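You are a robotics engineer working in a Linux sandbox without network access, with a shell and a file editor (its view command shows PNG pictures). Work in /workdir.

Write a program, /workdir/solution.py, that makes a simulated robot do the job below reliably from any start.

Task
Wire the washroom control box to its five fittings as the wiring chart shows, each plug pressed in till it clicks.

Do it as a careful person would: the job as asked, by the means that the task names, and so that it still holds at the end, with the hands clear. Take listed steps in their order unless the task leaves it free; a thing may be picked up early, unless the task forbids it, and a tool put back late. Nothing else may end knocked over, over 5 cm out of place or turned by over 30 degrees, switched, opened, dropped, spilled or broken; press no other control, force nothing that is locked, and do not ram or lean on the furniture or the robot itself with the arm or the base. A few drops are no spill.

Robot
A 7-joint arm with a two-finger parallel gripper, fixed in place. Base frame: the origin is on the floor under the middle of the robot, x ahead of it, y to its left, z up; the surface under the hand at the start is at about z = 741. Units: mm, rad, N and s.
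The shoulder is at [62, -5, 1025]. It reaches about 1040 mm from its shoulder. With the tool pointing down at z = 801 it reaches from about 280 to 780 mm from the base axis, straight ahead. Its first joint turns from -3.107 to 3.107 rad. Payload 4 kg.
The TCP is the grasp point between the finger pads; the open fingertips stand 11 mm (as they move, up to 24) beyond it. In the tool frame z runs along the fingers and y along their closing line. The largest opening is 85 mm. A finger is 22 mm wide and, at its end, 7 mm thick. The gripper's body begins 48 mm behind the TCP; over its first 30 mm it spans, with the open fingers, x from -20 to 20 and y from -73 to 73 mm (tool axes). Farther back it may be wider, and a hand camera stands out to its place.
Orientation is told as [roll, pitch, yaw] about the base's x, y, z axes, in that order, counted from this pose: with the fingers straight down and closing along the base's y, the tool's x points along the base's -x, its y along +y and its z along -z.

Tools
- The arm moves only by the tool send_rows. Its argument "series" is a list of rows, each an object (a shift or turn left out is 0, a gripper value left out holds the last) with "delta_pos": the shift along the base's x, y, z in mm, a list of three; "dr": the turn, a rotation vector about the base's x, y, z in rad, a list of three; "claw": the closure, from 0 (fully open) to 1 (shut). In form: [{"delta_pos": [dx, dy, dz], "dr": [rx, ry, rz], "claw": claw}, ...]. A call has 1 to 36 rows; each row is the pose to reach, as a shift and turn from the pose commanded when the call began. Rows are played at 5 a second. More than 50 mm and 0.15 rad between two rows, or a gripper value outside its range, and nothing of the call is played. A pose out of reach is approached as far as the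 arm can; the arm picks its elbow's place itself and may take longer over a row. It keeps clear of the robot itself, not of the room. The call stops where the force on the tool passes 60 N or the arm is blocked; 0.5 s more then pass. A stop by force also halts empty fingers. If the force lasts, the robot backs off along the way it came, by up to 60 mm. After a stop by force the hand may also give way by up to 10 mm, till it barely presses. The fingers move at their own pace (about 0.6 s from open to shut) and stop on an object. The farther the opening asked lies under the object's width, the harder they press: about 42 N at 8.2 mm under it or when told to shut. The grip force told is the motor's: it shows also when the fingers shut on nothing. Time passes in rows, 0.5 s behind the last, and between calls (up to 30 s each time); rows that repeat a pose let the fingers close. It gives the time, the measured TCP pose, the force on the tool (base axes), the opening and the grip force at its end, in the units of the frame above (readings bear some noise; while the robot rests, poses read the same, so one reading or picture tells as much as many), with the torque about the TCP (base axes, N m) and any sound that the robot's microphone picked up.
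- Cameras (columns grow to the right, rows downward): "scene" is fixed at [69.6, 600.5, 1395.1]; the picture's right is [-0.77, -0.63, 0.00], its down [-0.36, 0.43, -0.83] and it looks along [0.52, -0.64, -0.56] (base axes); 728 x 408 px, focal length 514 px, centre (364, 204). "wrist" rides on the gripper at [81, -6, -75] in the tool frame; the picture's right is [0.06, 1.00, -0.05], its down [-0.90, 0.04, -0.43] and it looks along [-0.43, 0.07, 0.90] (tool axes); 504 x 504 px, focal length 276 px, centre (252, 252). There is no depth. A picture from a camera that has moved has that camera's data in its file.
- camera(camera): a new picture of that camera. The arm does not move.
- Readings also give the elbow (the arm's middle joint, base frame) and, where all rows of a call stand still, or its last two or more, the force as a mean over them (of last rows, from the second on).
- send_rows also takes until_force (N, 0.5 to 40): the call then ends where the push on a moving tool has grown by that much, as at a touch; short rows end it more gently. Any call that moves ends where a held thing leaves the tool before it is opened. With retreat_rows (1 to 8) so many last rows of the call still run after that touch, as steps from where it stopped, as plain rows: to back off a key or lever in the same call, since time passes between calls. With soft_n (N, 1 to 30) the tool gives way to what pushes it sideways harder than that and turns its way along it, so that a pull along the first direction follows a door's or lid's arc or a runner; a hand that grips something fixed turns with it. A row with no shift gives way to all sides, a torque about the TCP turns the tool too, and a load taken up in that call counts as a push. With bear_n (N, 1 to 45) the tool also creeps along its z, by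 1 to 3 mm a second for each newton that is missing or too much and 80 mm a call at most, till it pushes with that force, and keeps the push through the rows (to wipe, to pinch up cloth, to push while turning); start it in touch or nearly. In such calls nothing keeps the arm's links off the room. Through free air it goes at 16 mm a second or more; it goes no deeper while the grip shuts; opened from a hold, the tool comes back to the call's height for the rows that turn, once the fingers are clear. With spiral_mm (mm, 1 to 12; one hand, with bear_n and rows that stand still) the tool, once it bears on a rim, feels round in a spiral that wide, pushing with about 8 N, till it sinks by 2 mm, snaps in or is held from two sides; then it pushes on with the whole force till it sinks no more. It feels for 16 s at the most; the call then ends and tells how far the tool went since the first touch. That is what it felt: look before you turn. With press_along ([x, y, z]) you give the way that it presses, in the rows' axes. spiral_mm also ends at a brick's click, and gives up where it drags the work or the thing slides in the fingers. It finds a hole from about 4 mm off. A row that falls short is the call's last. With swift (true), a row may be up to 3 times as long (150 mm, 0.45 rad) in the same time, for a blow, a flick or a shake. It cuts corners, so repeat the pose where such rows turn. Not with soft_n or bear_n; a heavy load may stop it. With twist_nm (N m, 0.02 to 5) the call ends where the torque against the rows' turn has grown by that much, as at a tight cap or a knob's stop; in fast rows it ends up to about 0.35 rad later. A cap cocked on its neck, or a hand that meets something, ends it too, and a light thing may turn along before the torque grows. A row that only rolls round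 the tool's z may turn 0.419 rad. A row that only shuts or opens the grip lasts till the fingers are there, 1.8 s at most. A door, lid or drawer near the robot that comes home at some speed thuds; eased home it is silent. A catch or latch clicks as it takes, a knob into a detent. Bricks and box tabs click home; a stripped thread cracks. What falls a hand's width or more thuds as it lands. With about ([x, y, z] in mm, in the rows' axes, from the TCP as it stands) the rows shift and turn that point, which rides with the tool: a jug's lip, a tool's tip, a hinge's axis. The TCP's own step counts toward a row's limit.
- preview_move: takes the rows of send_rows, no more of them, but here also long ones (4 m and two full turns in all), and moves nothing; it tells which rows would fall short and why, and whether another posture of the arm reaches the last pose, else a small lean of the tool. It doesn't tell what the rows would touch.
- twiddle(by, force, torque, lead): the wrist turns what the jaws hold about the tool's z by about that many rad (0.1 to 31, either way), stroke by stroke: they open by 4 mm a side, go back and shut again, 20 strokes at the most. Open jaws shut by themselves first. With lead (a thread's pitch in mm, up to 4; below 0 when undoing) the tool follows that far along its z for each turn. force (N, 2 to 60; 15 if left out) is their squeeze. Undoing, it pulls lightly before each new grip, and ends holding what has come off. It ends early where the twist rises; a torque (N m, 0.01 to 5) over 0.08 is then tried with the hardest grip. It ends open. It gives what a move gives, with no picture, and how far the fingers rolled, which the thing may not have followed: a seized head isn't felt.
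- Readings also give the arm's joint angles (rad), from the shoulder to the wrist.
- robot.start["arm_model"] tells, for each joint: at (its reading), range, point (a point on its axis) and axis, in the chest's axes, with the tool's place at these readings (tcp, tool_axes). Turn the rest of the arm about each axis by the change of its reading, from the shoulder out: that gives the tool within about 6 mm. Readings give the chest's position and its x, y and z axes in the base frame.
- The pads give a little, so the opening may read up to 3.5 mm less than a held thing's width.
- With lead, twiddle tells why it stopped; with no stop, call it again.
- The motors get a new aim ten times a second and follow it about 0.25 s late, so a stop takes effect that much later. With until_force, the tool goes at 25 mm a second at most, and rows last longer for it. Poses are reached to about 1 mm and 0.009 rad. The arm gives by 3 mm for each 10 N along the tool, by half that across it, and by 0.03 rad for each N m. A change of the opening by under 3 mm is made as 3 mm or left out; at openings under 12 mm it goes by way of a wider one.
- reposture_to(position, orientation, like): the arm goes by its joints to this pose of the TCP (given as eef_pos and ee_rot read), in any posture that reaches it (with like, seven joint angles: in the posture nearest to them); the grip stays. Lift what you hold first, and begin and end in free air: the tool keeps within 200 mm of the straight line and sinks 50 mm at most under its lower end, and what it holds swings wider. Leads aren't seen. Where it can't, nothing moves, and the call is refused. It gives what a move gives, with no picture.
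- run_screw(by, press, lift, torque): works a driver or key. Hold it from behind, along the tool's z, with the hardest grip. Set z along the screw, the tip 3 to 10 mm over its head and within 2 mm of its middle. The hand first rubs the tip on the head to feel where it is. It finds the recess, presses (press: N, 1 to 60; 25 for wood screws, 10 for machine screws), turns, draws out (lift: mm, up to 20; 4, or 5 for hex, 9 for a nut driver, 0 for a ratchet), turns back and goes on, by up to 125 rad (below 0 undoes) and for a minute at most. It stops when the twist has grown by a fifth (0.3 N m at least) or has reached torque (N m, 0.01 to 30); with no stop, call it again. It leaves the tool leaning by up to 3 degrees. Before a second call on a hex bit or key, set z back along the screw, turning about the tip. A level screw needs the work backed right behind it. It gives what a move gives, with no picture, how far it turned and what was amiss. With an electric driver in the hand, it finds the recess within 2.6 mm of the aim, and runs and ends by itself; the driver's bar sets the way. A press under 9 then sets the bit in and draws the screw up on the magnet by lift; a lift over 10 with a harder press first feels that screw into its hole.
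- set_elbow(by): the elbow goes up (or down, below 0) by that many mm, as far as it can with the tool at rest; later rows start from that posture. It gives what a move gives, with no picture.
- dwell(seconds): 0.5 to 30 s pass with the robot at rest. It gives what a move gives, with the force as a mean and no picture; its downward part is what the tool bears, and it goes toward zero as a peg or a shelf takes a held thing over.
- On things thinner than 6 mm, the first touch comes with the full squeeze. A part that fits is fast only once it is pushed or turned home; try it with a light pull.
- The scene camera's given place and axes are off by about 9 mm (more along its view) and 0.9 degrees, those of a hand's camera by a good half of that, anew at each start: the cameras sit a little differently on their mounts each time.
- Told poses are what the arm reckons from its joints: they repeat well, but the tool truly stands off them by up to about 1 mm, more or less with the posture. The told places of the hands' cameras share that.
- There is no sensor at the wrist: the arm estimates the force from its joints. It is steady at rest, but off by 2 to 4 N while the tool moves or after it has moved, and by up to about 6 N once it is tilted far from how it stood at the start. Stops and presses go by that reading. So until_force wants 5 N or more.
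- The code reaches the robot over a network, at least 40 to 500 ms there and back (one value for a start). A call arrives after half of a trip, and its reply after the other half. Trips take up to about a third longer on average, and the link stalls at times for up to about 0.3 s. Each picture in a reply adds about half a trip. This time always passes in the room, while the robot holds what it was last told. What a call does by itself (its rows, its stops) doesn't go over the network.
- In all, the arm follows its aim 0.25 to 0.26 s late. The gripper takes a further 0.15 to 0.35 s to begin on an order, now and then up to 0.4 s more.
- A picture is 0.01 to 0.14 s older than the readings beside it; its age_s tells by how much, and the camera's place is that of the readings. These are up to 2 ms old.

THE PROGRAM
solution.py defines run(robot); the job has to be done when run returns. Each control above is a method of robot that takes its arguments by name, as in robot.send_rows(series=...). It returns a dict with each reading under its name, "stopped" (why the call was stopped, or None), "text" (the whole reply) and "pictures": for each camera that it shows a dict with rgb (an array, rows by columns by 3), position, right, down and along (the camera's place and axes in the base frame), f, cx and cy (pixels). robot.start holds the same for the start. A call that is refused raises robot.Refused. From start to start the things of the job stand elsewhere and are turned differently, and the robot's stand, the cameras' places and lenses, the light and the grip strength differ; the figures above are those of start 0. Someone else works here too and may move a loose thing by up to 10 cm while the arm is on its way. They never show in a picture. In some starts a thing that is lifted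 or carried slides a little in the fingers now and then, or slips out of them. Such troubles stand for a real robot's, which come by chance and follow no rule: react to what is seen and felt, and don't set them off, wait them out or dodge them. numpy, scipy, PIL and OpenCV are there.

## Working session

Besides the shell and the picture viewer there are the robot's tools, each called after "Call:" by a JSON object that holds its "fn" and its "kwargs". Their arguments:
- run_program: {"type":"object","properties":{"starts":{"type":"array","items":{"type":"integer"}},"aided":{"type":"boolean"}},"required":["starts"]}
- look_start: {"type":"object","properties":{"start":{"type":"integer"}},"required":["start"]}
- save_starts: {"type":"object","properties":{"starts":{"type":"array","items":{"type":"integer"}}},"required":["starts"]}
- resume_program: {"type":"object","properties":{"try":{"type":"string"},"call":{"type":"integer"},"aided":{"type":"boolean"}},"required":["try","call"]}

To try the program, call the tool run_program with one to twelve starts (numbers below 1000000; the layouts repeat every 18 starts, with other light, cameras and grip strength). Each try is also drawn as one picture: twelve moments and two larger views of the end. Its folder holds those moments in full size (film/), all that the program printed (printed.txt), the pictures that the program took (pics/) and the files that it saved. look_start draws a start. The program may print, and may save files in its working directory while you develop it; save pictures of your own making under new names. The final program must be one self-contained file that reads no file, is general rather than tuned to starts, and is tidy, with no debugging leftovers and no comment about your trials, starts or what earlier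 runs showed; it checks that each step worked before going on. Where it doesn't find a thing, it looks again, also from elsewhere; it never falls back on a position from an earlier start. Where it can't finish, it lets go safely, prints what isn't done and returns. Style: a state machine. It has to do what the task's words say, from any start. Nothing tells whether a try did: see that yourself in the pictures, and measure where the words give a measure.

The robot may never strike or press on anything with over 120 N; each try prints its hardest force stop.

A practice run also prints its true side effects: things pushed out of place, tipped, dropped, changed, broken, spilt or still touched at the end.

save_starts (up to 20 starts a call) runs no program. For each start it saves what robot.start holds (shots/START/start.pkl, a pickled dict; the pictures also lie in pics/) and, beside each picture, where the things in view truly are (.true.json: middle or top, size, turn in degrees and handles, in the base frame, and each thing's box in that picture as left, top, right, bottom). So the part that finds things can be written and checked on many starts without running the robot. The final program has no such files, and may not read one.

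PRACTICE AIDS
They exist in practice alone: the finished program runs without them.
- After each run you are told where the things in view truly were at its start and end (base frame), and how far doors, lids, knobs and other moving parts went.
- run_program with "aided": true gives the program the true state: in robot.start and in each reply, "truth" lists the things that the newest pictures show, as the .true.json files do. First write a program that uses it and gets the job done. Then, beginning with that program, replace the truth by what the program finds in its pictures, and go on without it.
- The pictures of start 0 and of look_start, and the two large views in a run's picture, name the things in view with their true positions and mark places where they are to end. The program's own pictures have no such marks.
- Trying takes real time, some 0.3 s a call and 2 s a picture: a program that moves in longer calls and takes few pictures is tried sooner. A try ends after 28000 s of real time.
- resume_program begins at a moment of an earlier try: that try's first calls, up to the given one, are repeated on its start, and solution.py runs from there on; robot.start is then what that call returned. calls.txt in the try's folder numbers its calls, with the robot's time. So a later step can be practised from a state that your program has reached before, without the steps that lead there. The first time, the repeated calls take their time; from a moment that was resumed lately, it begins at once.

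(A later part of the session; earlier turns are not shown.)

View /workdir/v/a.png

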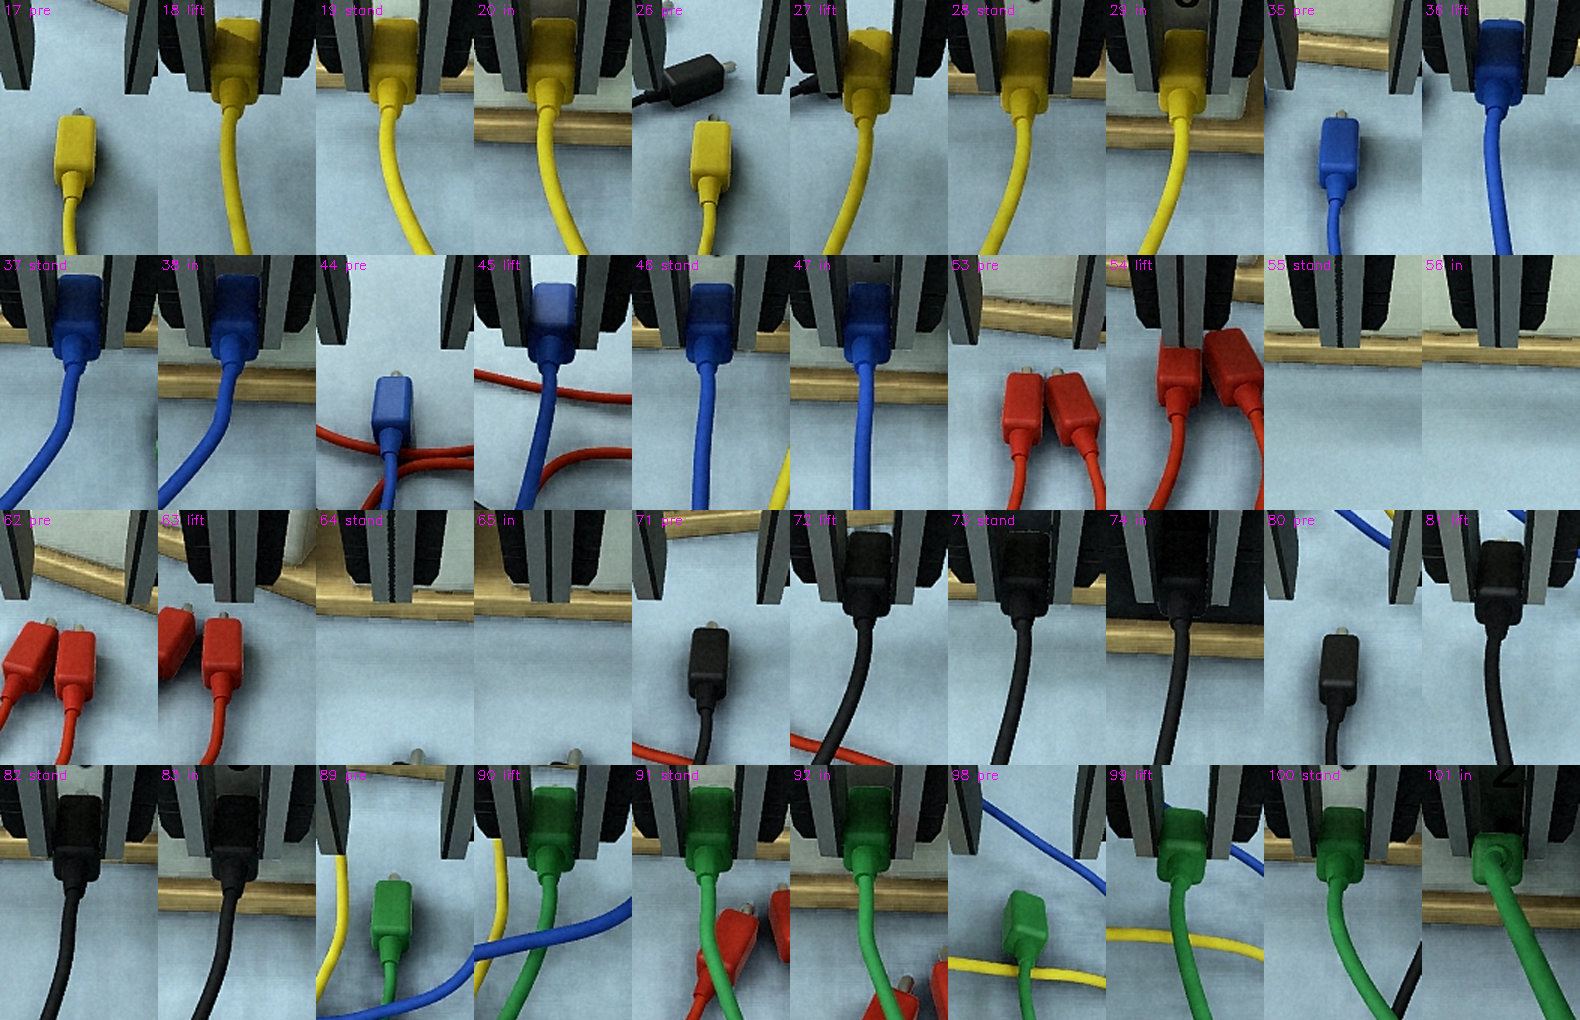

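```bash
cd /workdir && ls && cat src/a_head.py src/b_arm.py src/c_cam.py
```

```text
cal0.pkl
exp1.py
exp2.py
exp3.py
exp4.py
exp5.py
kin.py
lib.py
m.py
mont.py
pics
runs
sel.py
shots
solution.py
src
start0
t1.py
t2.py
t3.py
t4.py
t5.py
t6.py
t7.py
v
"""Wires the washroom control box to its five fittings as the wiring chart shows."""
import itertools

import cv2
import numpy as np
from scipy import ndimage
from scipy.optimize import least_squares, linear_sum_assignment
from scipy.spatial import cKDTree
from scipy.spatial.transform import Rotation

UP = np.array([0.0, 0.0, 1.0])
TOOL_DOWN = np.diag([-1.0, 1.0, -1.0])


# ---------------------------------------------------------------- geometry

def rot(vector):
    return Rotation.from_rotvec(vector).as_matrix()


def rotvec(matrix):
    return Rotation.from_matrix(matrix).as_rotvec()


def unit(vector):
    return vector / np.linalg.norm(vector, axis=-1, keepdims=True)


def wrap(angle):
    return (angle + np.pi) % (2 * np.pi) - np.pi


def heading(yaw):
    return np.array([np.cos(yaw), np.sin(yaw), 0.0])


def tool_axes(yaw, lean, roll=0.0):
    """The tool's axes when the fingers point down and, by `lean`, ahead along `yaw`."""
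    return Rotation.from_euler("yxz", [-lean, roll, yaw]).as_matrix() @ TOOL_DOWN


class Pose:
    """A frame: its origin p and its axes as the columns of R."""

    def __init__(self, p, R):
        self.p, self.R = np.array(p, float), np.array(R, float)

    def __matmul__(self, other):
        return Pose(self.out(other.p), self.R @ other.R)

    def out(self, points):
        return np.asarray(points, float) @ self.R.T + self.p

    def into(self, points):
        return (np.asarray(points, float) - self.p) @ self.R

    def inverse(self):
        return Pose(-self.p @ self.R, self.R.T)

    def shifted(self, by):
        return Pose(self.p + by, self.R)


# ---------------------------------------------------------------- the arm

class Kinematics:
    """The arm's model. It works with the elbow swung out and the wrist flipped, where
    no joint comes near its end while the hand camera is on the robot's side."""

    POSTURE = np.array([0.6, 1.0, 1.1, 1.6, 1.9, -1.0, 0.8])

    def __init__(self, start):
        model = start["arm_model"]
        self.chest = Pose(start["chest position"], np.transpose(start["chest axes"]))
        self.at = np.array(model["at"])
        self.points = np.array(model["point"])
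        self.axes = unit(np.array(model["axis"]))
        self.tool = Pose(model["tcp"], np.transpose(model["tool_axes"]))
        self.low, self.high = np.transpose(model["range"]) + [[0.12], [-0.12]]

    def forward(self, joints):
        """The tool's pose and its Jacobian."""
        frame, points, axes = self.chest, [], []
        for point, axis, angle in zip(self.points, self.axes, joints - self.at):
            points.append(frame.out(point))
            axes.append(frame.R @ axis)
            turn = rot(axis * angle)
            frame = frame @ Pose(point - turn @ point, turn)
        tool = frame @ self.tool
        return tool, np.hstack([np.cross(axes, tool.p - np.array(points)), axes]).T

    def solve(self, target, yaw=0.0):
        """Joint angles for the pose in the working posture, or None out of reach."""
        joints = self.POSTURE.copy()
        bearing = np.arctan2(target.p[1], target.p[0])
        joints[0] += bearing
        joints[6] = np.clip(joints[6] + yaw - bearing, -2.8, 2.8)
        free, weights = [0, 1, 3, 4, 5, 6], np.repeat([1.0, 300.0], 3)
        for _ in range(40):
            tool, jacobian = self.forward(joints)
            error = weights * np.r_[target.p - tool.p, rotvec(target.R @ tool.R.T)]
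            if np.linalg.norm(error) < 0.3:
                return joints
            part = weights[:, None] * jacobian[:, free]
            step = np.linalg.solve(part.T @ part + 25 * np.eye(6), part.T @ error)
            joints[free] += step * min(1.0, 0.4 / np.abs(step).max())
            joints = np.clip(joints, self.low, self.high)
        return None


class Arm:
    """Moves the tool and keeps the latest readings."""

    def __init__(self, robot):
        self.robot = robot
        self.kinematics = Kinematics(robot.start)
        self.reading = robot.start
        self.aim = self.pose
        self.sounds = ""

    @property
    def pose(self):
        turn = Rotation.from_euler("xyz", self.reading["ee_rot"]).as_matrix()
        return Pose(self.reading["eef_pos"], turn @ TOOL_DOWN)

    @property
    def force(self):
        return np.array(self.reading["ft_force"], float)

    @property
    def opening(self):
        return self.reading["gripper_width"]

    def joints_for(self, target):
        return self.kinematics.solve(target, np.arctan2(-target.R[0, 1], target.R[1, 1]))

    def play(self, poses, opening=None, **options):
        """Plays one row for each pose. Returns why the arm stopped early, or None."""
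        for first in range(0, len(poses), 36):
            part = poses[first:first + 36]
            rows = [{"delta_pos": (pose.p - self.aim.p).tolist(),
                     "dr": rotvec(pose.R @ self.aim.R.T).tolist()} for pose in part]
            if opening is not None:
                for row in rows:
                    row["claw"] = float(np.clip(1 - opening / 85.0, 0, 1))
            self.reading = self.robot.send_rows(series=rows, **options)
            stopped = self.reading["stopped"]
            if not stopped and np.linalg.norm(self.pose.p - part[-1].p) > 15:
                stopped = "fell short"
            self.aim = self.pose if stopped or "bear_n" in options else part[-1]
            if stopped:
                return stopped
        return None

    def path(self, targets, step=40.0):
        """Poses along straight lines through the targets, `step` mm apart at most."""
        poses, last = [], self.aim
        for target in targets:
            shift, turn = target.p - last.p, rotvec(target.R @ last.R.T)
            count = int(max(np.linalg.norm(shift) / step, np.linalg.norm(turn) / 0.13)) + 1
            poses += [Pose(last.p + shift * k, rot(turn * k) @ last.R)
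                      for k in np.arange(1, count + 1) / count]
            last = target
        return poses

    def move(self, *targets, step=40.0, rest=0, opening=None, **options):
        poses = self.path(targets, step)
        return self.play(poses + poses[-1:] * rest, opening, **options)

    def swing(self, target):
        """Goes to a pose in free air and ends in the working posture. Tells if it got there."""
        joints = self.joints_for(target)
        if joints is None:
            return False
        angles = Rotation.from_matrix(target.R @ TOOL_DOWN).as_euler("xyz")
        try:
            self.reading = self.robot.reposture_to(
                position=target.p.tolist(), orientation=angles.tolist(), like=joints.tolist())
        except self.robot.Refused:
            return False
        self.aim = self.pose if self.reading["stopped"] else target
        return not self.reading["stopped"]


# ---------------------------------------------------------------- the hand camera

def tip_reach(opening):
    """How far the fingertips stand beyond the TCP at this opening."""
    return np.sqrt(57.2 ** 2 - (opening / 2 - 4.9) ** 2) - 32.1


def box_corners(low, high):
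    return np.array(list(itertools.product(*zip(low, high))), float)


class Camera:
    """The wrist camera. `error` is the true camera frame within the told one."""

    def __init__(self, robot, arm):
        self.robot, self.arm = robot, arm
        self.error = Pose(np.zeros(3), np.eye(3))
        self.mount = arm.pose.inverse() @ View(self, robot.start["pictures"]["wrist"], 85).told

    def shoot(self):
        picture = self.robot.camera(camera="wrist")["pictures"]["wrist"]
        return View(self, picture, self.arm.opening)

    def aimed(self, point, yaw, dip, distance):
        """The tool's pose from which the camera looks at the point, `dip` below level."""
        along = self.mount.R[:, 2]
        axes = tool_axes(yaw, np.pi / 2 - dip - np.arctan2(-along[0], along[2]))
        return Pose(point - axes @ (along * distance + self.mount.p), axes)


class View:
    """One picture of the wrist camera."""

    def __init__(self, camera, picture, opening):
        self.camera, self.opening = camera, opening
        self.rgb = np.asarray(picture["rgb"], np.uint8)
        self.told = Pose(picture["position"],
                         np.transpose([picture[key] for key in ("right", "down", "along")]))
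        self.f = picture["f"]
        self.centre = np.array([picture["cx"], picture["cy"]]) - 0.5

    @property
    def pose(self):
        return self.told @ self.camera.error

    @property
    def tool(self):
        return self.told @ self.camera.mount.inverse()

    @property
    def grey(self):
        return self.rgb.astype(np.float32).mean(axis=2)

    def project(self, points):
        local = self.pose.into(points)
        return self.centre + self.f * local[..., :2] / np.maximum(local[..., 2:], 1.0)

    def rays(self, pixels):
        flat = (np.asarray(pixels, float) - self.centre) / self.f
        return unit(np.concatenate([flat, np.ones_like(flat[..., :1])], -1)) @ self.pose.R.T

    def on_level(self, pixels, height):
        rays, origin = self.rays(pixels), self.pose.p
        return origin + rays * ((height - origin[2]) / np.minimum(rays[..., 2:], -1e-3))

    def paint(self, mask, points, value=1):
        """Fills the outline of a convex body, given by its corners."""
        pixels = np.clip(self.project(points), -4000, 4000)
        cv2.fillConvexPoly(mask, cv2.convexHull(np.round(pixels * 8).astype(np.int32)),
                           value, shift=3)

    def clear(self, margin=3.0):
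        """1 where the hand does not hide the room, else 0."""
        mask = np.ones(self.rgb.shape[:2], np.uint8)
        gap, tip = self.opening / 2, tip_reach(self.opening)
        parts = [((-11, gap, tip - 45), (11, gap + 8, tip)),
                 ((-8, gap, tip - 60), (8, gap + 15, tip - 8)),
                 ((-18, gap - 12, -90), (18, gap + 32, tip - 40)),
                 ((-38, -45, -110), (38, 45, -55))]
        for (low, high), side in itertools.product(parts, (1, -1)):
            corners = box_corners(np.subtract(low, margin), np.add(high, margin))
            self.paint(mask, self.tool.out(corners * [1, side, 1]), 0)
        return mask


def sample(image, pixels):
    """The image at a two-dimensional array of pixel places; 0 outside it."""
    places = np.clip(pixels, -99, 9999).astype(np.float32)
    return cv2.remap(image.astype(np.float32), places[..., 0], places[..., 1], cv2.INTER_LINEAR)


def grid(origin, across, down, columns, rows):
    return origin + np.multiply.outer(rows, down)[:, None] + np.multiply.outer(columns, across)
```

```bash
cd /workdir && cat src/d_sock.py lib.py && cat exp4.py; nproc; free -g
```

```text
# ---------------------------------------------------------------- sockets

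def dark_spots(view):
    """Pixels of small dark spots that stand alone on an even, pale ground."""
    grey, clear = view.grey, view.clear(6)
    circle = np.array([heading(angle)[:2] for angle in np.arange(16) * np.pi / 8])
    spots = []
    for size in (4.0, 2.8, 2.0, 1.4):
        smooth = cv2.GaussianBlur(grey, (0, 0), size)
        depth = 1 - smooth / (cv2.GaussianBlur(grey, (0, 0), 2 * size) + 8)
        peaks = (depth == ndimage.maximum_filter(depth, 5)) & (depth > 0.15) & (clear > 0)
        pixels = np.argwhere(peaks)[:, ::-1].astype(float)[:20000]
        if not len(pixels):
            continue
        calm = cv2.GaussianBlur(grey, (0, 0), 0.7)
        ring = sample(calm, pixels[:, None] + circle * (2.3 * size + 1.5))
        core = sample(calm, pixels[:, None] + circle * 0.5 * size).mean(axis=1)
        alone = (ring.min(1) > 0.75 * ring.max(1)) & (core < 0.62 * ring.min(1) - 8)
        for pixel in pixels[alone]:
            if all(np.linalg.norm(pixel - other) > 5 for other in spots):
                spots.append(pixel)
    return np.array(spots).reshape(-1, 2)


def find_socket_row(views, heights):
    """The level line along which dark spots of several views meet, as a frame with x into
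    the faces and y along the row; None if there is none."""
    spots = [dark_spots(view) for view in views]
    owner = np.concatenate([np.full(len(found), k) for k, found in enumerate(spots)])
    best, row = 6.0, None
    for height in heights if len(owner) else ():
        points = np.vstack([view.on_level(found, height) for view, found in zip(views, spots)])
        pairs = cKDTree(points).query_pairs(8.0, output_type="ndarray")
        pairs = pairs[owner[pairs[:, 0]] != owner[pairs[:, 1]]]
        if len(pairs) < 6:
            continue
        weight = np.exp(-np.sum((points[pairs[:, 0]] - points[pairs[:, 1]]) ** 2, 1) / 40)
        middles = points[pairs].mean(axis=1)
        for yaw in np.arange(-0.7, 0.7, 0.01):
            depth = middles @ heading(yaw)
            near = np.abs(depth[:, None] - depth) < 5
            votes = near @ weight
            members = middles[near[votes.argmax()]]
            if votes.max() > best and np.ptp(members[:, 1]) > 200:
                best, row = votes.max(), members
    return None if row is None else row_frame(row)


def row_frame(points):
    slope = np.polyfit(points[:, 1], points[:, 0], 1)[0]
    return Pose(points.mean(axis=0), rot(-np.arctan(slope) * UP))


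def socket_likeness(view, row, origin, half_width, half_height, step):
    """How well a bore in a metal ring explains the picture, over a patch of the row's plane.
    Returns the patch's points and a score from 0 to 1 for each."""
    reach = int(round(7.0 / step))
    columns, rows = (np.arange(-count, count + 1) * step for count in
                     (int(half_width / step) + reach, int(half_height / step) + reach))
    points = grid(origin, row.R[:, 1], UP, columns, rows)
    pixels = view.project(points)
    patch = sample(view.grey, pixels).astype(float)
    radius = np.hypot(*np.mgrid[-reach:reach + 1, -reach:reach + 1]) * step
    inside = radius <= 7.0
    blur = 0.8 * np.clip(view.pose.into(origin)[2], 100, 350) / view.f
    ring, bore = (1 / (1 + np.exp(1.7 * (radius[inside] - edge) / blur)) for edge in (3.7, 2.8))
    basis, triangle = np.linalg.qr(np.transpose([np.ones_like(ring), ring, bore]))
    parts = []
    for column in (basis * np.sign(np.diag(triangle))).T:
        kernel = np.zeros(radius.shape)
        kernel[inside] = column
        parts.append(cv2.filter2D(patch, -1, kernel))
    spread = cv2.filter2D(patch ** 2, -1, inside.astype(float)) - parts[0] ** 2
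    on_pale = np.minimum(parts[1], 0) ** 2 + np.minimum(parts[2], 0) ** 2
    on_dark = np.maximum(0.45 * parts[1] - 0.89 * parts[2], 0) ** 2
    score = np.maximum(on_pale, on_dark) / (spread + 6.0 * inside.sum())
    seen = ndimage.minimum_filter(sample(view.clear(1.5), pixels), int(10 / step)) > 0.99
    keep = (slice(reach, -reach),) * 2
    return points[keep], np.where(seen, score, np.nan)[keep]


def list_sockets(views, row):
    """Rough places of all sockets along the row, from left to right."""
    profiles = []
    for view in views:
        points, score = socket_likeness(view, row, row.p, 600, 5, 0.5)
        line = points[len(points) // 2]
        near = np.linalg.norm(line - view.pose.p, axis=1) < 450
        profiles.append(ndimage.maximum_filter1d(np.nan_to_num(score).max(axis=0) * near, 9))
    profile = ndimage.gaussian_filter1d(np.sort(profiles, axis=0)[-2:].mean(axis=0), 4)
    peaks = np.flatnonzero((profile == ndimage.maximum_filter1d(profile, 91)) & (profile > 0.45))
    return line[np.sort(peaks[np.argsort(-profile[peaks])[:10]])[::-1]]


def spot_socket(view, row, guess, reach):
    """Where the view shows the socket near `guess`, as a point of the row's plane, or None."""
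    points, score = socket_likeness(view, row, guess, reach, reach, 0.25)
    if not np.nan_to_num(score).max() > 0.5:
        return None
    i, j = np.unravel_index(np.nanargmax(score), score.shape)
    around = np.pad(score, 1, constant_values=np.nan)[i:i + 3, j:j + 3]
    if np.isnan(around).any():
        return None
    up, left = (0.125 * (a - c) / min(a - 2 * b + c, -1e-9) for a, b, c in (around[:, 1], around[1]))
    return points[i, j] + up * UP + left * row.R[:, 1]



def calibrate(camera, views, row, sockets):
    """Adjusts the camera's mounting error and the sockets' places to all their sightings.
    Returns the places, and for each the number of views that agree with it."""
    for reach in (9.0, 3.0):
        sightings = [(v, s, view.project(point))
                     for v, view in enumerate(views) for s, socket in enumerate(sockets)
                     if unit(socket - view.pose.p) @ row.R[:, 0] > 0.4
                     and (point := spot_socket(view, row, socket, reach)) is not None]
        if len(sightings) < 2 * len(sockets):
            return sockets, np.zeros(len(sockets))
        by, of, pixels = (np.array(column) for column in zip(*sightings))
        origins = np.array([view.told.p for view in views])[by]
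        axes = np.array([view.told.R for view in views])[by]

        def misfit(x):
            error = Pose(x[:3], rot(x[3:6] / 300))
            places, sway = np.split(x[6:].reshape(-1, 3), [len(sockets)])
            local = error.into(np.einsum("ni,nij->nj", places[of] - origins - sway[by], axes))
            seen = views[0].centre + views[0].f * local[:, :2] / local[:, 2:]
            return np.r_[(seen - pixels).ravel() / 0.25, sway.ravel() / 0.4, x[:6] / 4]

        fit = least_squares(misfit, np.r_[np.zeros(6), sockets.ravel(), np.zeros(3 * len(views))],
                            loss="soft_l1", f_scale=2.0, max_nfev=60)
        camera.error = Pose(fit.x[:3], rot(fit.x[3:6] / 300))
        sockets = fit.x[6:6 + sockets.size].reshape(-1, 3)
        row = row_frame(sockets)
    agree = np.linalg.norm(fit.fun[:pixels.size].reshape(-1, 2), axis=1) < 5
    calibrate.fit=fit
    return sockets, np.bincount(of[agree], minlength=len(sockets))

import glob,pickle,numpy as np
np.set_printoptions(precision=2,suppress=True,linewidth=200)
exec(''.join(open(f).read() for f in sorted(glob.glob('/workdir/src/*.py'))))
class Fake:
    def __init__(s,start): s.start=start
def cam_for(start):
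    r=Fake(start);a=Arm(r);return Camera(r,a)

import pickle,traceback
def run(robot):
    np.set_printoptions(precision=1,suppress=True,linewidth=200)
    out=open('out.txt','w')
    def P(*a): print(*a,file=out,flush=True)
    arm=Arm(robot);cam=Camera(robot,arm);log=[];truth={}
    def shot(tag):
        r=robot.camera(camera='wrist');p=r['pictures']['wrist'];log.append((tag,p,dict({k:v for k,v in arm.reading.items() if k!='pictures'},truth=r['truth'])));truth['t']=r['truth'];return View(cam,p,arm.opening)
    def plugs(col): return [t for t in truth['t'] if t['name']==col+' plug']
    def near(col,p):
        L=plugs(col);return min(L,key=lambda t:np.linalg.norm(t['centre']-p)) if L else None
    def show(t): return t and (t['centre'],t['yaw']+90,t['tilt'])
    def H(): return arm.reading.get('heard'),(arm.reading['stopped'] or '')[:50]
    try:
        V=[]
        for k,(y,dip,d) in enumerate(((-130,.95,400),(-130,.6,300),(80,.6,300),(290,.6,300),(290,.95,400))):
            arm.swing(cam.aimed(np.array([715,y,790.]),0,dip,d)) or P('no swing',k);V.append(shot('wide'))
        row=find_socket_row(V,np.arange(720,860,2.));S=list_sockets(V,row)
        yaw=rotvec(row.R)[2]
        for pt,dy,dip in ((S[1],0,.55),(S[2],-.6,.7),(S[5],-.6,.45),(S[5],0,.78),(S[5],.6,.45),(S[7],.6,.7),(S[8],0,.55)):
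            arm.swing(cam.aimed(pt,yaw+dy,dip,230)) or P('no swing',dy,dip);V.append(shot('near'))
        S,n=calibrate(cam,V,row,S);row=row_frame(S);yaw=rotvec(row.R)[2];P(n,row.p,np.degrees(yaw),S[0],S[-1],cam.error.p)
        arm.swing(cam.aimed(S[5]+row.R[:,0]*230+UP*230,yaw,.45,480));shot('chart')
        z=float(np.median([t['foot_top_z'][0] for t in robot.start['truth'] if 'plug' in t['name']]));P('table',z,row.p[2]-z)
        mid=(S[0]+S[-1])/2
        def overview(col):
            L=[]
            for y in (-270,0,270)[::1 if arm.pose.p[1]<mid[1] else -1]:
                arm.swing(cam.aimed(mid+row.R@[-110,y,-49],yaw,1.2,380));shot('table')
                L+=[t for t in plugs(col) if t['centre'][2]<z+30 and all(np.linalg.norm(np.subtract(t['centre'],o['centre']))>5 for o in L)]
            return sorted(L,key=lambda t:t['centre'][1])
        def job(col,t,s,clr):
            k=t['size'][2]/49;K=Pose(s,row.R)
            def frame(t): return Pose(t['centre'],rot(np.radians(t['yaw']+90)*UP))
            B=frame(t)
            for lean in (.25,.33,.41,.5):
                R=tool_axes(0,lean);low=R@[11,0,tip_reach(15)];front=R@[-11,0,tip_reach(15)]
                G=Pose([14*k-3.5-front[0],0,-7.8*k+clr-low[2]],R)
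                if arm.joints_for((B@G).shifted(UP*90+B.p*[.01,.01,0])) is not None and arm.joints_for((K@G).shifted(UP*40)) is not None: break
            P('JOB',col,show(t),'lean',lean,'clr',clr,'socket',s)
            for h,dip in ((210,1.25),(210,1.1),(210,.9),(210,.75)):
                A=cam.aimed(B.p,yaw,dip,h)
                if row.into(A.p)[0]<-45 and arm.swing(A): break
            shot('steep');B=frame(near(col,B.p))
            arm.swing((B@G).shifted(UP*90)) or P('no swing');arm.move((B@G).shifted(UP*40),opening=28,rest=2);shot('pre');t=near(col,B.p);B=frame(t);T=B@G
            arm.move(T,step=5,until_force=10);P(' down',show(t),arm.pose.p-T.p,H());arm.move(arm.aim,opening=0,rest=1);P(' grip',arm.opening,arm.reading['grasp_force'],arm.force)
            G=B.inverse()@arm.pose;G.p[1]=0;G.R=R
            arm.move(T.shifted(UP*35),step=5,until_force=10);shot('lift');P(' lift',show(near(col,arm.pose.p)),H())
            def at(x,y=0,z=0): return K@Pose([x-24.5*k,y,z],np.eye(3))@G
            def tip(): return K.into((arm.pose@G.inverse()).out([24.5*k,0,0]))
            b=row.into(B.p);w=Pose(row.out([min(b[0],-90),b[1],45]),B.R)@G
            way=arm.path([w,at(-65,0,45)],5)
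            while way:
                st=arm.play(way[:36],until_force=9)
                if st: P(' carry stop',arm.pose.p,arm.force,arm.opening,H(),np.array(arm.reading['joint angles']));arm.move(way[:36][-1],step=10)
                way=way[36:]
                if abs(arm.reading['joint angles'][2]-1.1)>.4: arm.swing(arm.aim)
            arm.move(at(-25,0,30),at(-25),step=15);shot('stand');t=near(col,arm.pose.p);P(' stand',show(t),t and K.into(t['centre'])-tip()+[24.5*k,0,0],arm.opening,arm.force)
            if arm.opening>8:
                arm.move(at(-4),step=10)
                for F in (8,18,30,40):
                    arm.move(at(22),step=1.5,until_force=F);P('  push',F,tip(),arm.force,H())
                    if H()[0]: break
            shot('in')
            arm.move(arm.aim,opening=24,rest=1);arm.move(arm.aim.shifted(UP*70-K.R[:,0]*12),step=20);shot('after');t=near(col,s);P(' after',show(t),t and K.into(t['centre']),arm.reading['time_s'])
            arm.move(arm.aim.shifted(UP*60-K.R[:,0]*40),opening=85)
        for col,l,r in (('yellow',7,8),('blue',6,9),('red',0,3),('black',1,5),('green',2,4)):
            L=overview(col)
            right=L[0]['centre'][1]+L[-1]['centre'][1]>S[l][1]+S[r][1]
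            job(col,L[0 if right else -1],S[r if right else l],2.)
            L=overview(col);job(col,L[0],S[l if right else r],5.5)
        overview('red')
    except Exception: P(traceback.format_exc())
    pickle.dump((robot.start,log),open('log.pkl','wb'))
2
               total        used        free      shared  buff/cache   available
Mem:               3           0           3           0           0           3
Swap:              0           0           0
```

```bash
cd /workdir && cat sel.py m.py t7.py && ls runs runs/008_start5 && python3 sel.py runs/008_start5 3 1.2 table 0:6
```

```text
import sys,pickle,cv2,numpy as np
# sel.py rundir cols scale tag [slice] [crop y0,y1,x0,x1]
d,cols,sc,tags=sys.argv[1],int(sys.argv[2]),float(sys.argv[3]),sys.argv[4].split(',')
start,log=pickle.load(open(d+'/log.pkl','rb'))
L=[(i,l) for i,l in enumerate(log) if l[0] in tags or str(i) in tags]
if len(sys.argv)>5: L=eval('L['+sys.argv[5]+']')
ims=[]
for i,l in L:
    im=l[1]['rgb'][::-1,::-1,::-1]
    if len(sys.argv)>6:
        a=list(map(int,sys.argv[6].split(',')));im=im[a[0]:a[1],a[2]:a[3]]
    im=cv2.resize(im,None,fx=sc,fy=sc,interpolation=cv2.INTER_CUBIC if sc>1 else cv2.INTER_AREA);cv2.putText(im,f'{i} {l[0]}',(3,14),0,.45,(255,0,255),1);ims.append(im)
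while len(ims)%cols: ims.append(ims[0]*0)
cv2.imwrite('v/a.png',np.vstack([np.hstack(ims[j:j+cols]) for j in range(0,len(ims),cols)]))
import sys,cv2,numpy as np,glob
# usage: m.py out cols scale files...
out,cols,sc=sys.argv[1],int(sys.argv[2]),float(sys.argv[3])
ims=[]
for f in sys.argv[4:]:
    im=cv2.imread(f); 
    if 'wrist' in f: im=im[::-1,::-1].copy()
    im=cv2.resize(im,None,fx=sc,fy=sc,interpolation=cv2.INTER_CUBIC if sc>1 else cv2.INTER_AREA)
    cv2.putText(im,f.split('/')[-1][:-4],(3,14),0,.45,(255,0,255),1)
    ims.append(im)
h=max(i.shape[0] for i in ims);w=max(i.shape[1] for i in ims)
ims=[cv2.copyMakeBorder(i,0,h-i.shape[0],0,w-i.shape[1],0) for i in ims]
while len(ims)%cols: ims.append(ims[0]*0)
cv2.imwrite(out,np.vstack([np.hstack(ims[j:j+cols]) for j in range(0,len(ims),cols)]))
import json,pickle,glob,numpy as np,cv2
np.set_printoptions(precision=2,suppress=True,linewidth=200)
D={};T=[]
for d in glob.glob('shots/*'):
    im=pickle.load(open(d+'/start.pkl','rb'))['pictures']['wrist']['rgb'].astype(float)
    for t in json.load(open(d+'/pics/000_wrist.true.json'))['things']:
        if 'plug' in t['name']:
            l,tp,r,b=t['box'];u,v=(l+r)//2,(tp+b)//2
            if not(20<u<484 and 20<v<300): continue
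            c=np.median(im[v-1:v+2,u-1:u+2].reshape(-1,3),0);bg=np.median(im[max(v-60,0):v,max(u-40,0):u+40].reshape(-1,3),0)
            D.setdefault(t['name'],[]).append(np.r_[c,c/bg]);T.append(bg)
T=np.array(T);print('table',np.percentile(T,[0,50,100],axis=0).T.tolist(),np.percentile(T/T[:,1:2],[0,50,100],axis=0).T)
for k,v in D.items():
    v=np.array(v);h=cv2.cvtColor(v[None,:,3:].astype(np.float32),cv2.COLOR_RGB2HSV)[0]
    print(k,len(v),np.median(v,0),'hsv rel',np.percentile(h,[0,10,50,90,100],axis=0).T.round(2).tolist())
runs:
003_start0
004_start10
005_start0
006_start0
007_start0
008_start11
008_start2
008_start5
009_start11
011_start11
011_start29
011_start47
011_start65

runs/008_start5:
calls.txt
film
film.png
log.pkl
out.txt
pics
printed.txt
solution.py
```

View /workdir/v/a.png

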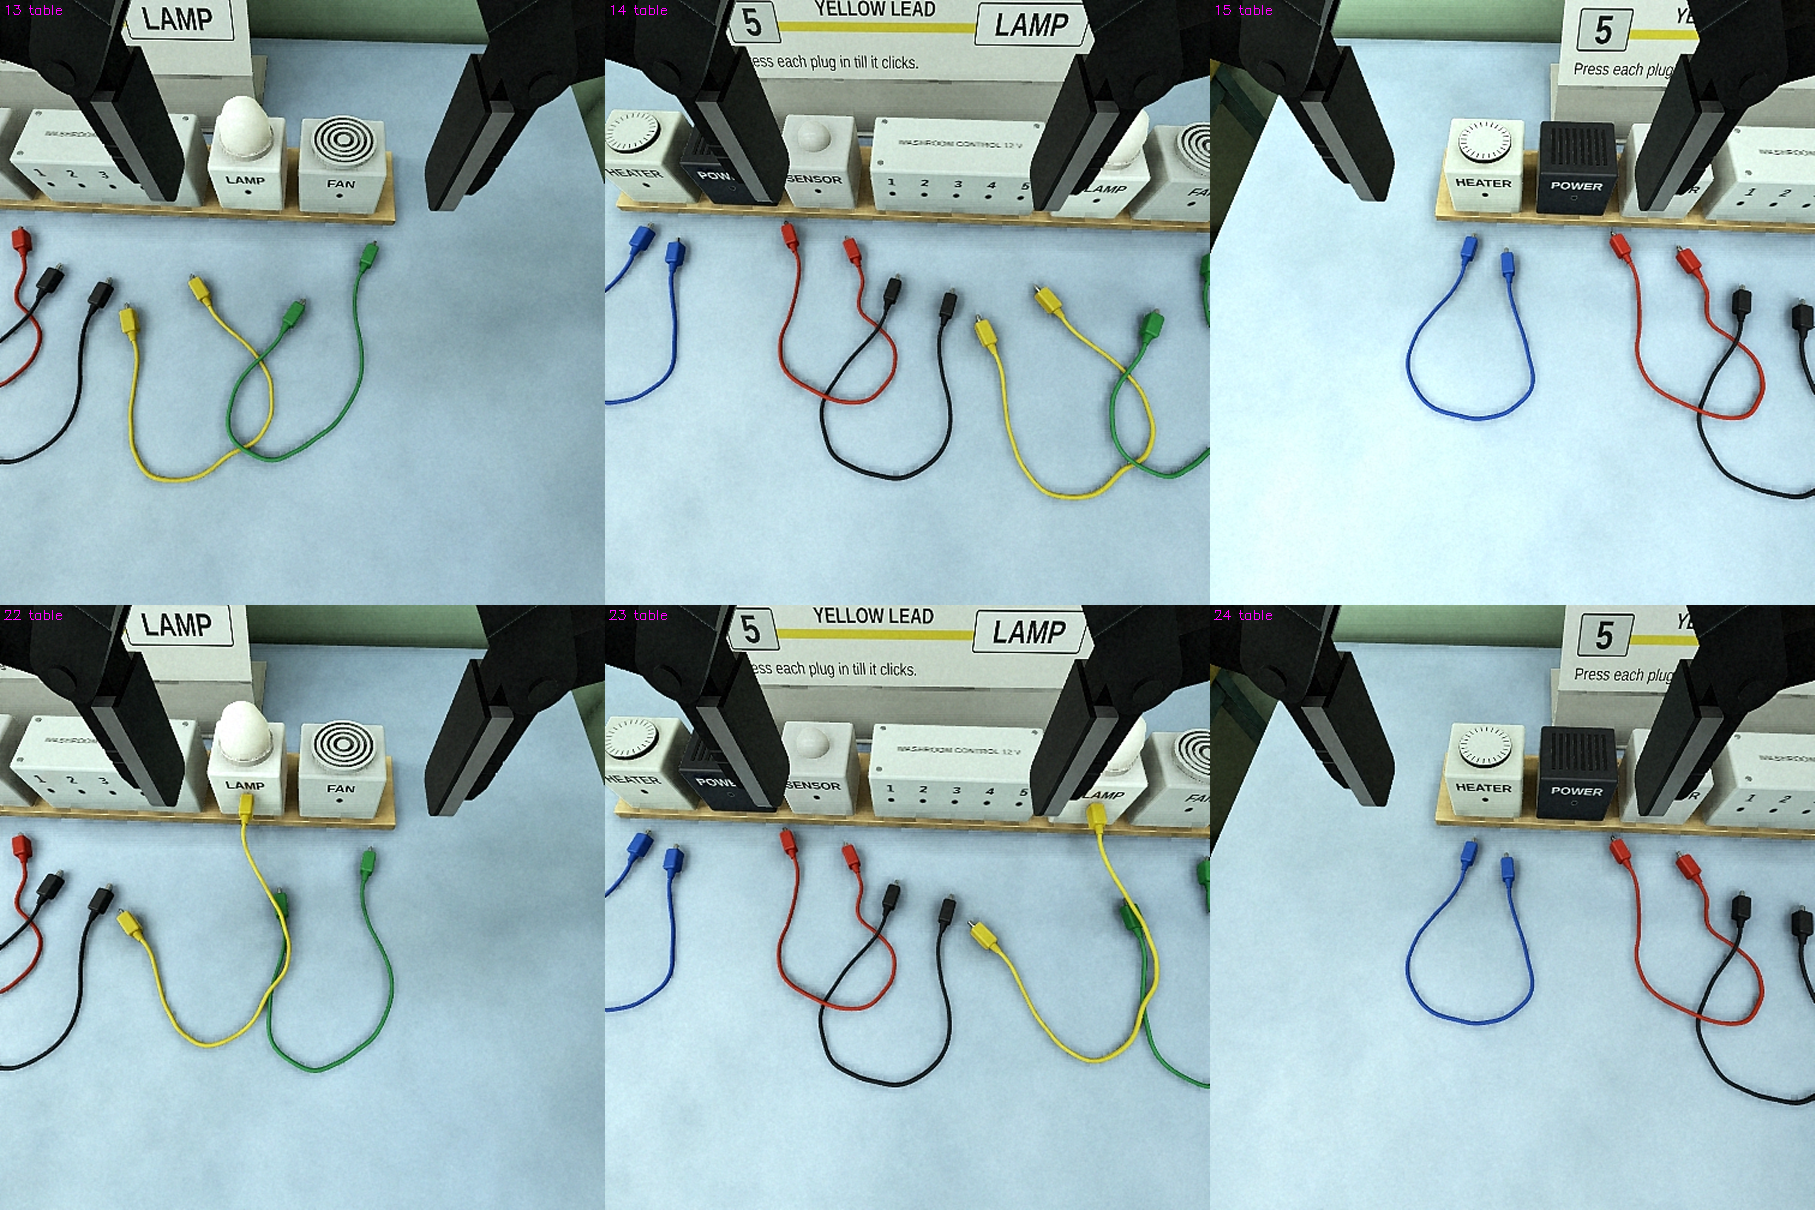

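```bash
cd /workdir && sed -i "s/if 'plug' in t\['name'\]:/if 'plug' in t['name'] and 'box' in t:/" t7.py && python3 t7.py; ls shots; python3 m.py v/a.png 7 .54 $(ls -d shots/*/pics/000_wrist.png | head -28)
```

```text
table [[99.0, 154.0, 230.0], [106.0, 161.0, 234.0], [100.0, 165.0, 255.0]] [[0.84 0.94 1.11]
 [1.   1.   1.  ]
 [0.87 1.03 1.2 ]]
blue plug 20 [ 48.5   87.   170.     0.31   0.51   0.91] hsv rel [[216.54, 217.04, 220.97, 223.33, 224.57], [0.62, 0.63, 0.68, 0.72, 0.74], [0.74, 0.78, 0.91, 1.04, 1.06]]
red plug 36 [180.    55.    42.     1.19   0.33   0.26] hsv rel [[0.14, 1.32, 6.2, 357.68, 359.47], [0.64, 0.69, 0.79, 0.85, 0.88], [0.99, 1.0, 1.19, 1.29, 1.35]]
green plug 41 [ 60.   130.    66.     0.4    0.88   0.41] hsv rel [[109.93, 114.23, 118.96, 123.44, 125.99], [0.44, 0.5, 0.54, 0.58, 0.61], [0.69, 0.74, 0.88, 0.96, 1.03]]
black plug 36 [39.   38.   37.    0.27  0.23  0.22] hsv rel [[0.85, 7.33, 18.98, 30.88, 347.27], [0.06, 0.13, 0.19, 0.25, 0.29], [0.11, 0.22, 0.27, 0.34, 0.4]]
yellow plug 42 [212.5  191.    55.     1.45   1.22   0.36] hsv rel [[38.07, 43.12, 46.01, 49.75, 50.68], [0.67, 0.7, 0.77, 0.82, 0.83], [1.14, 1.25, 1.45, 1.66, 1.9]]
0
1
10
1000
11
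12
123456
13
14
15
16
17
18
19
2
2001
29
3
30002
36
4
400003
43
47
5
500004
6
65
7
777777
8
9
999999
```

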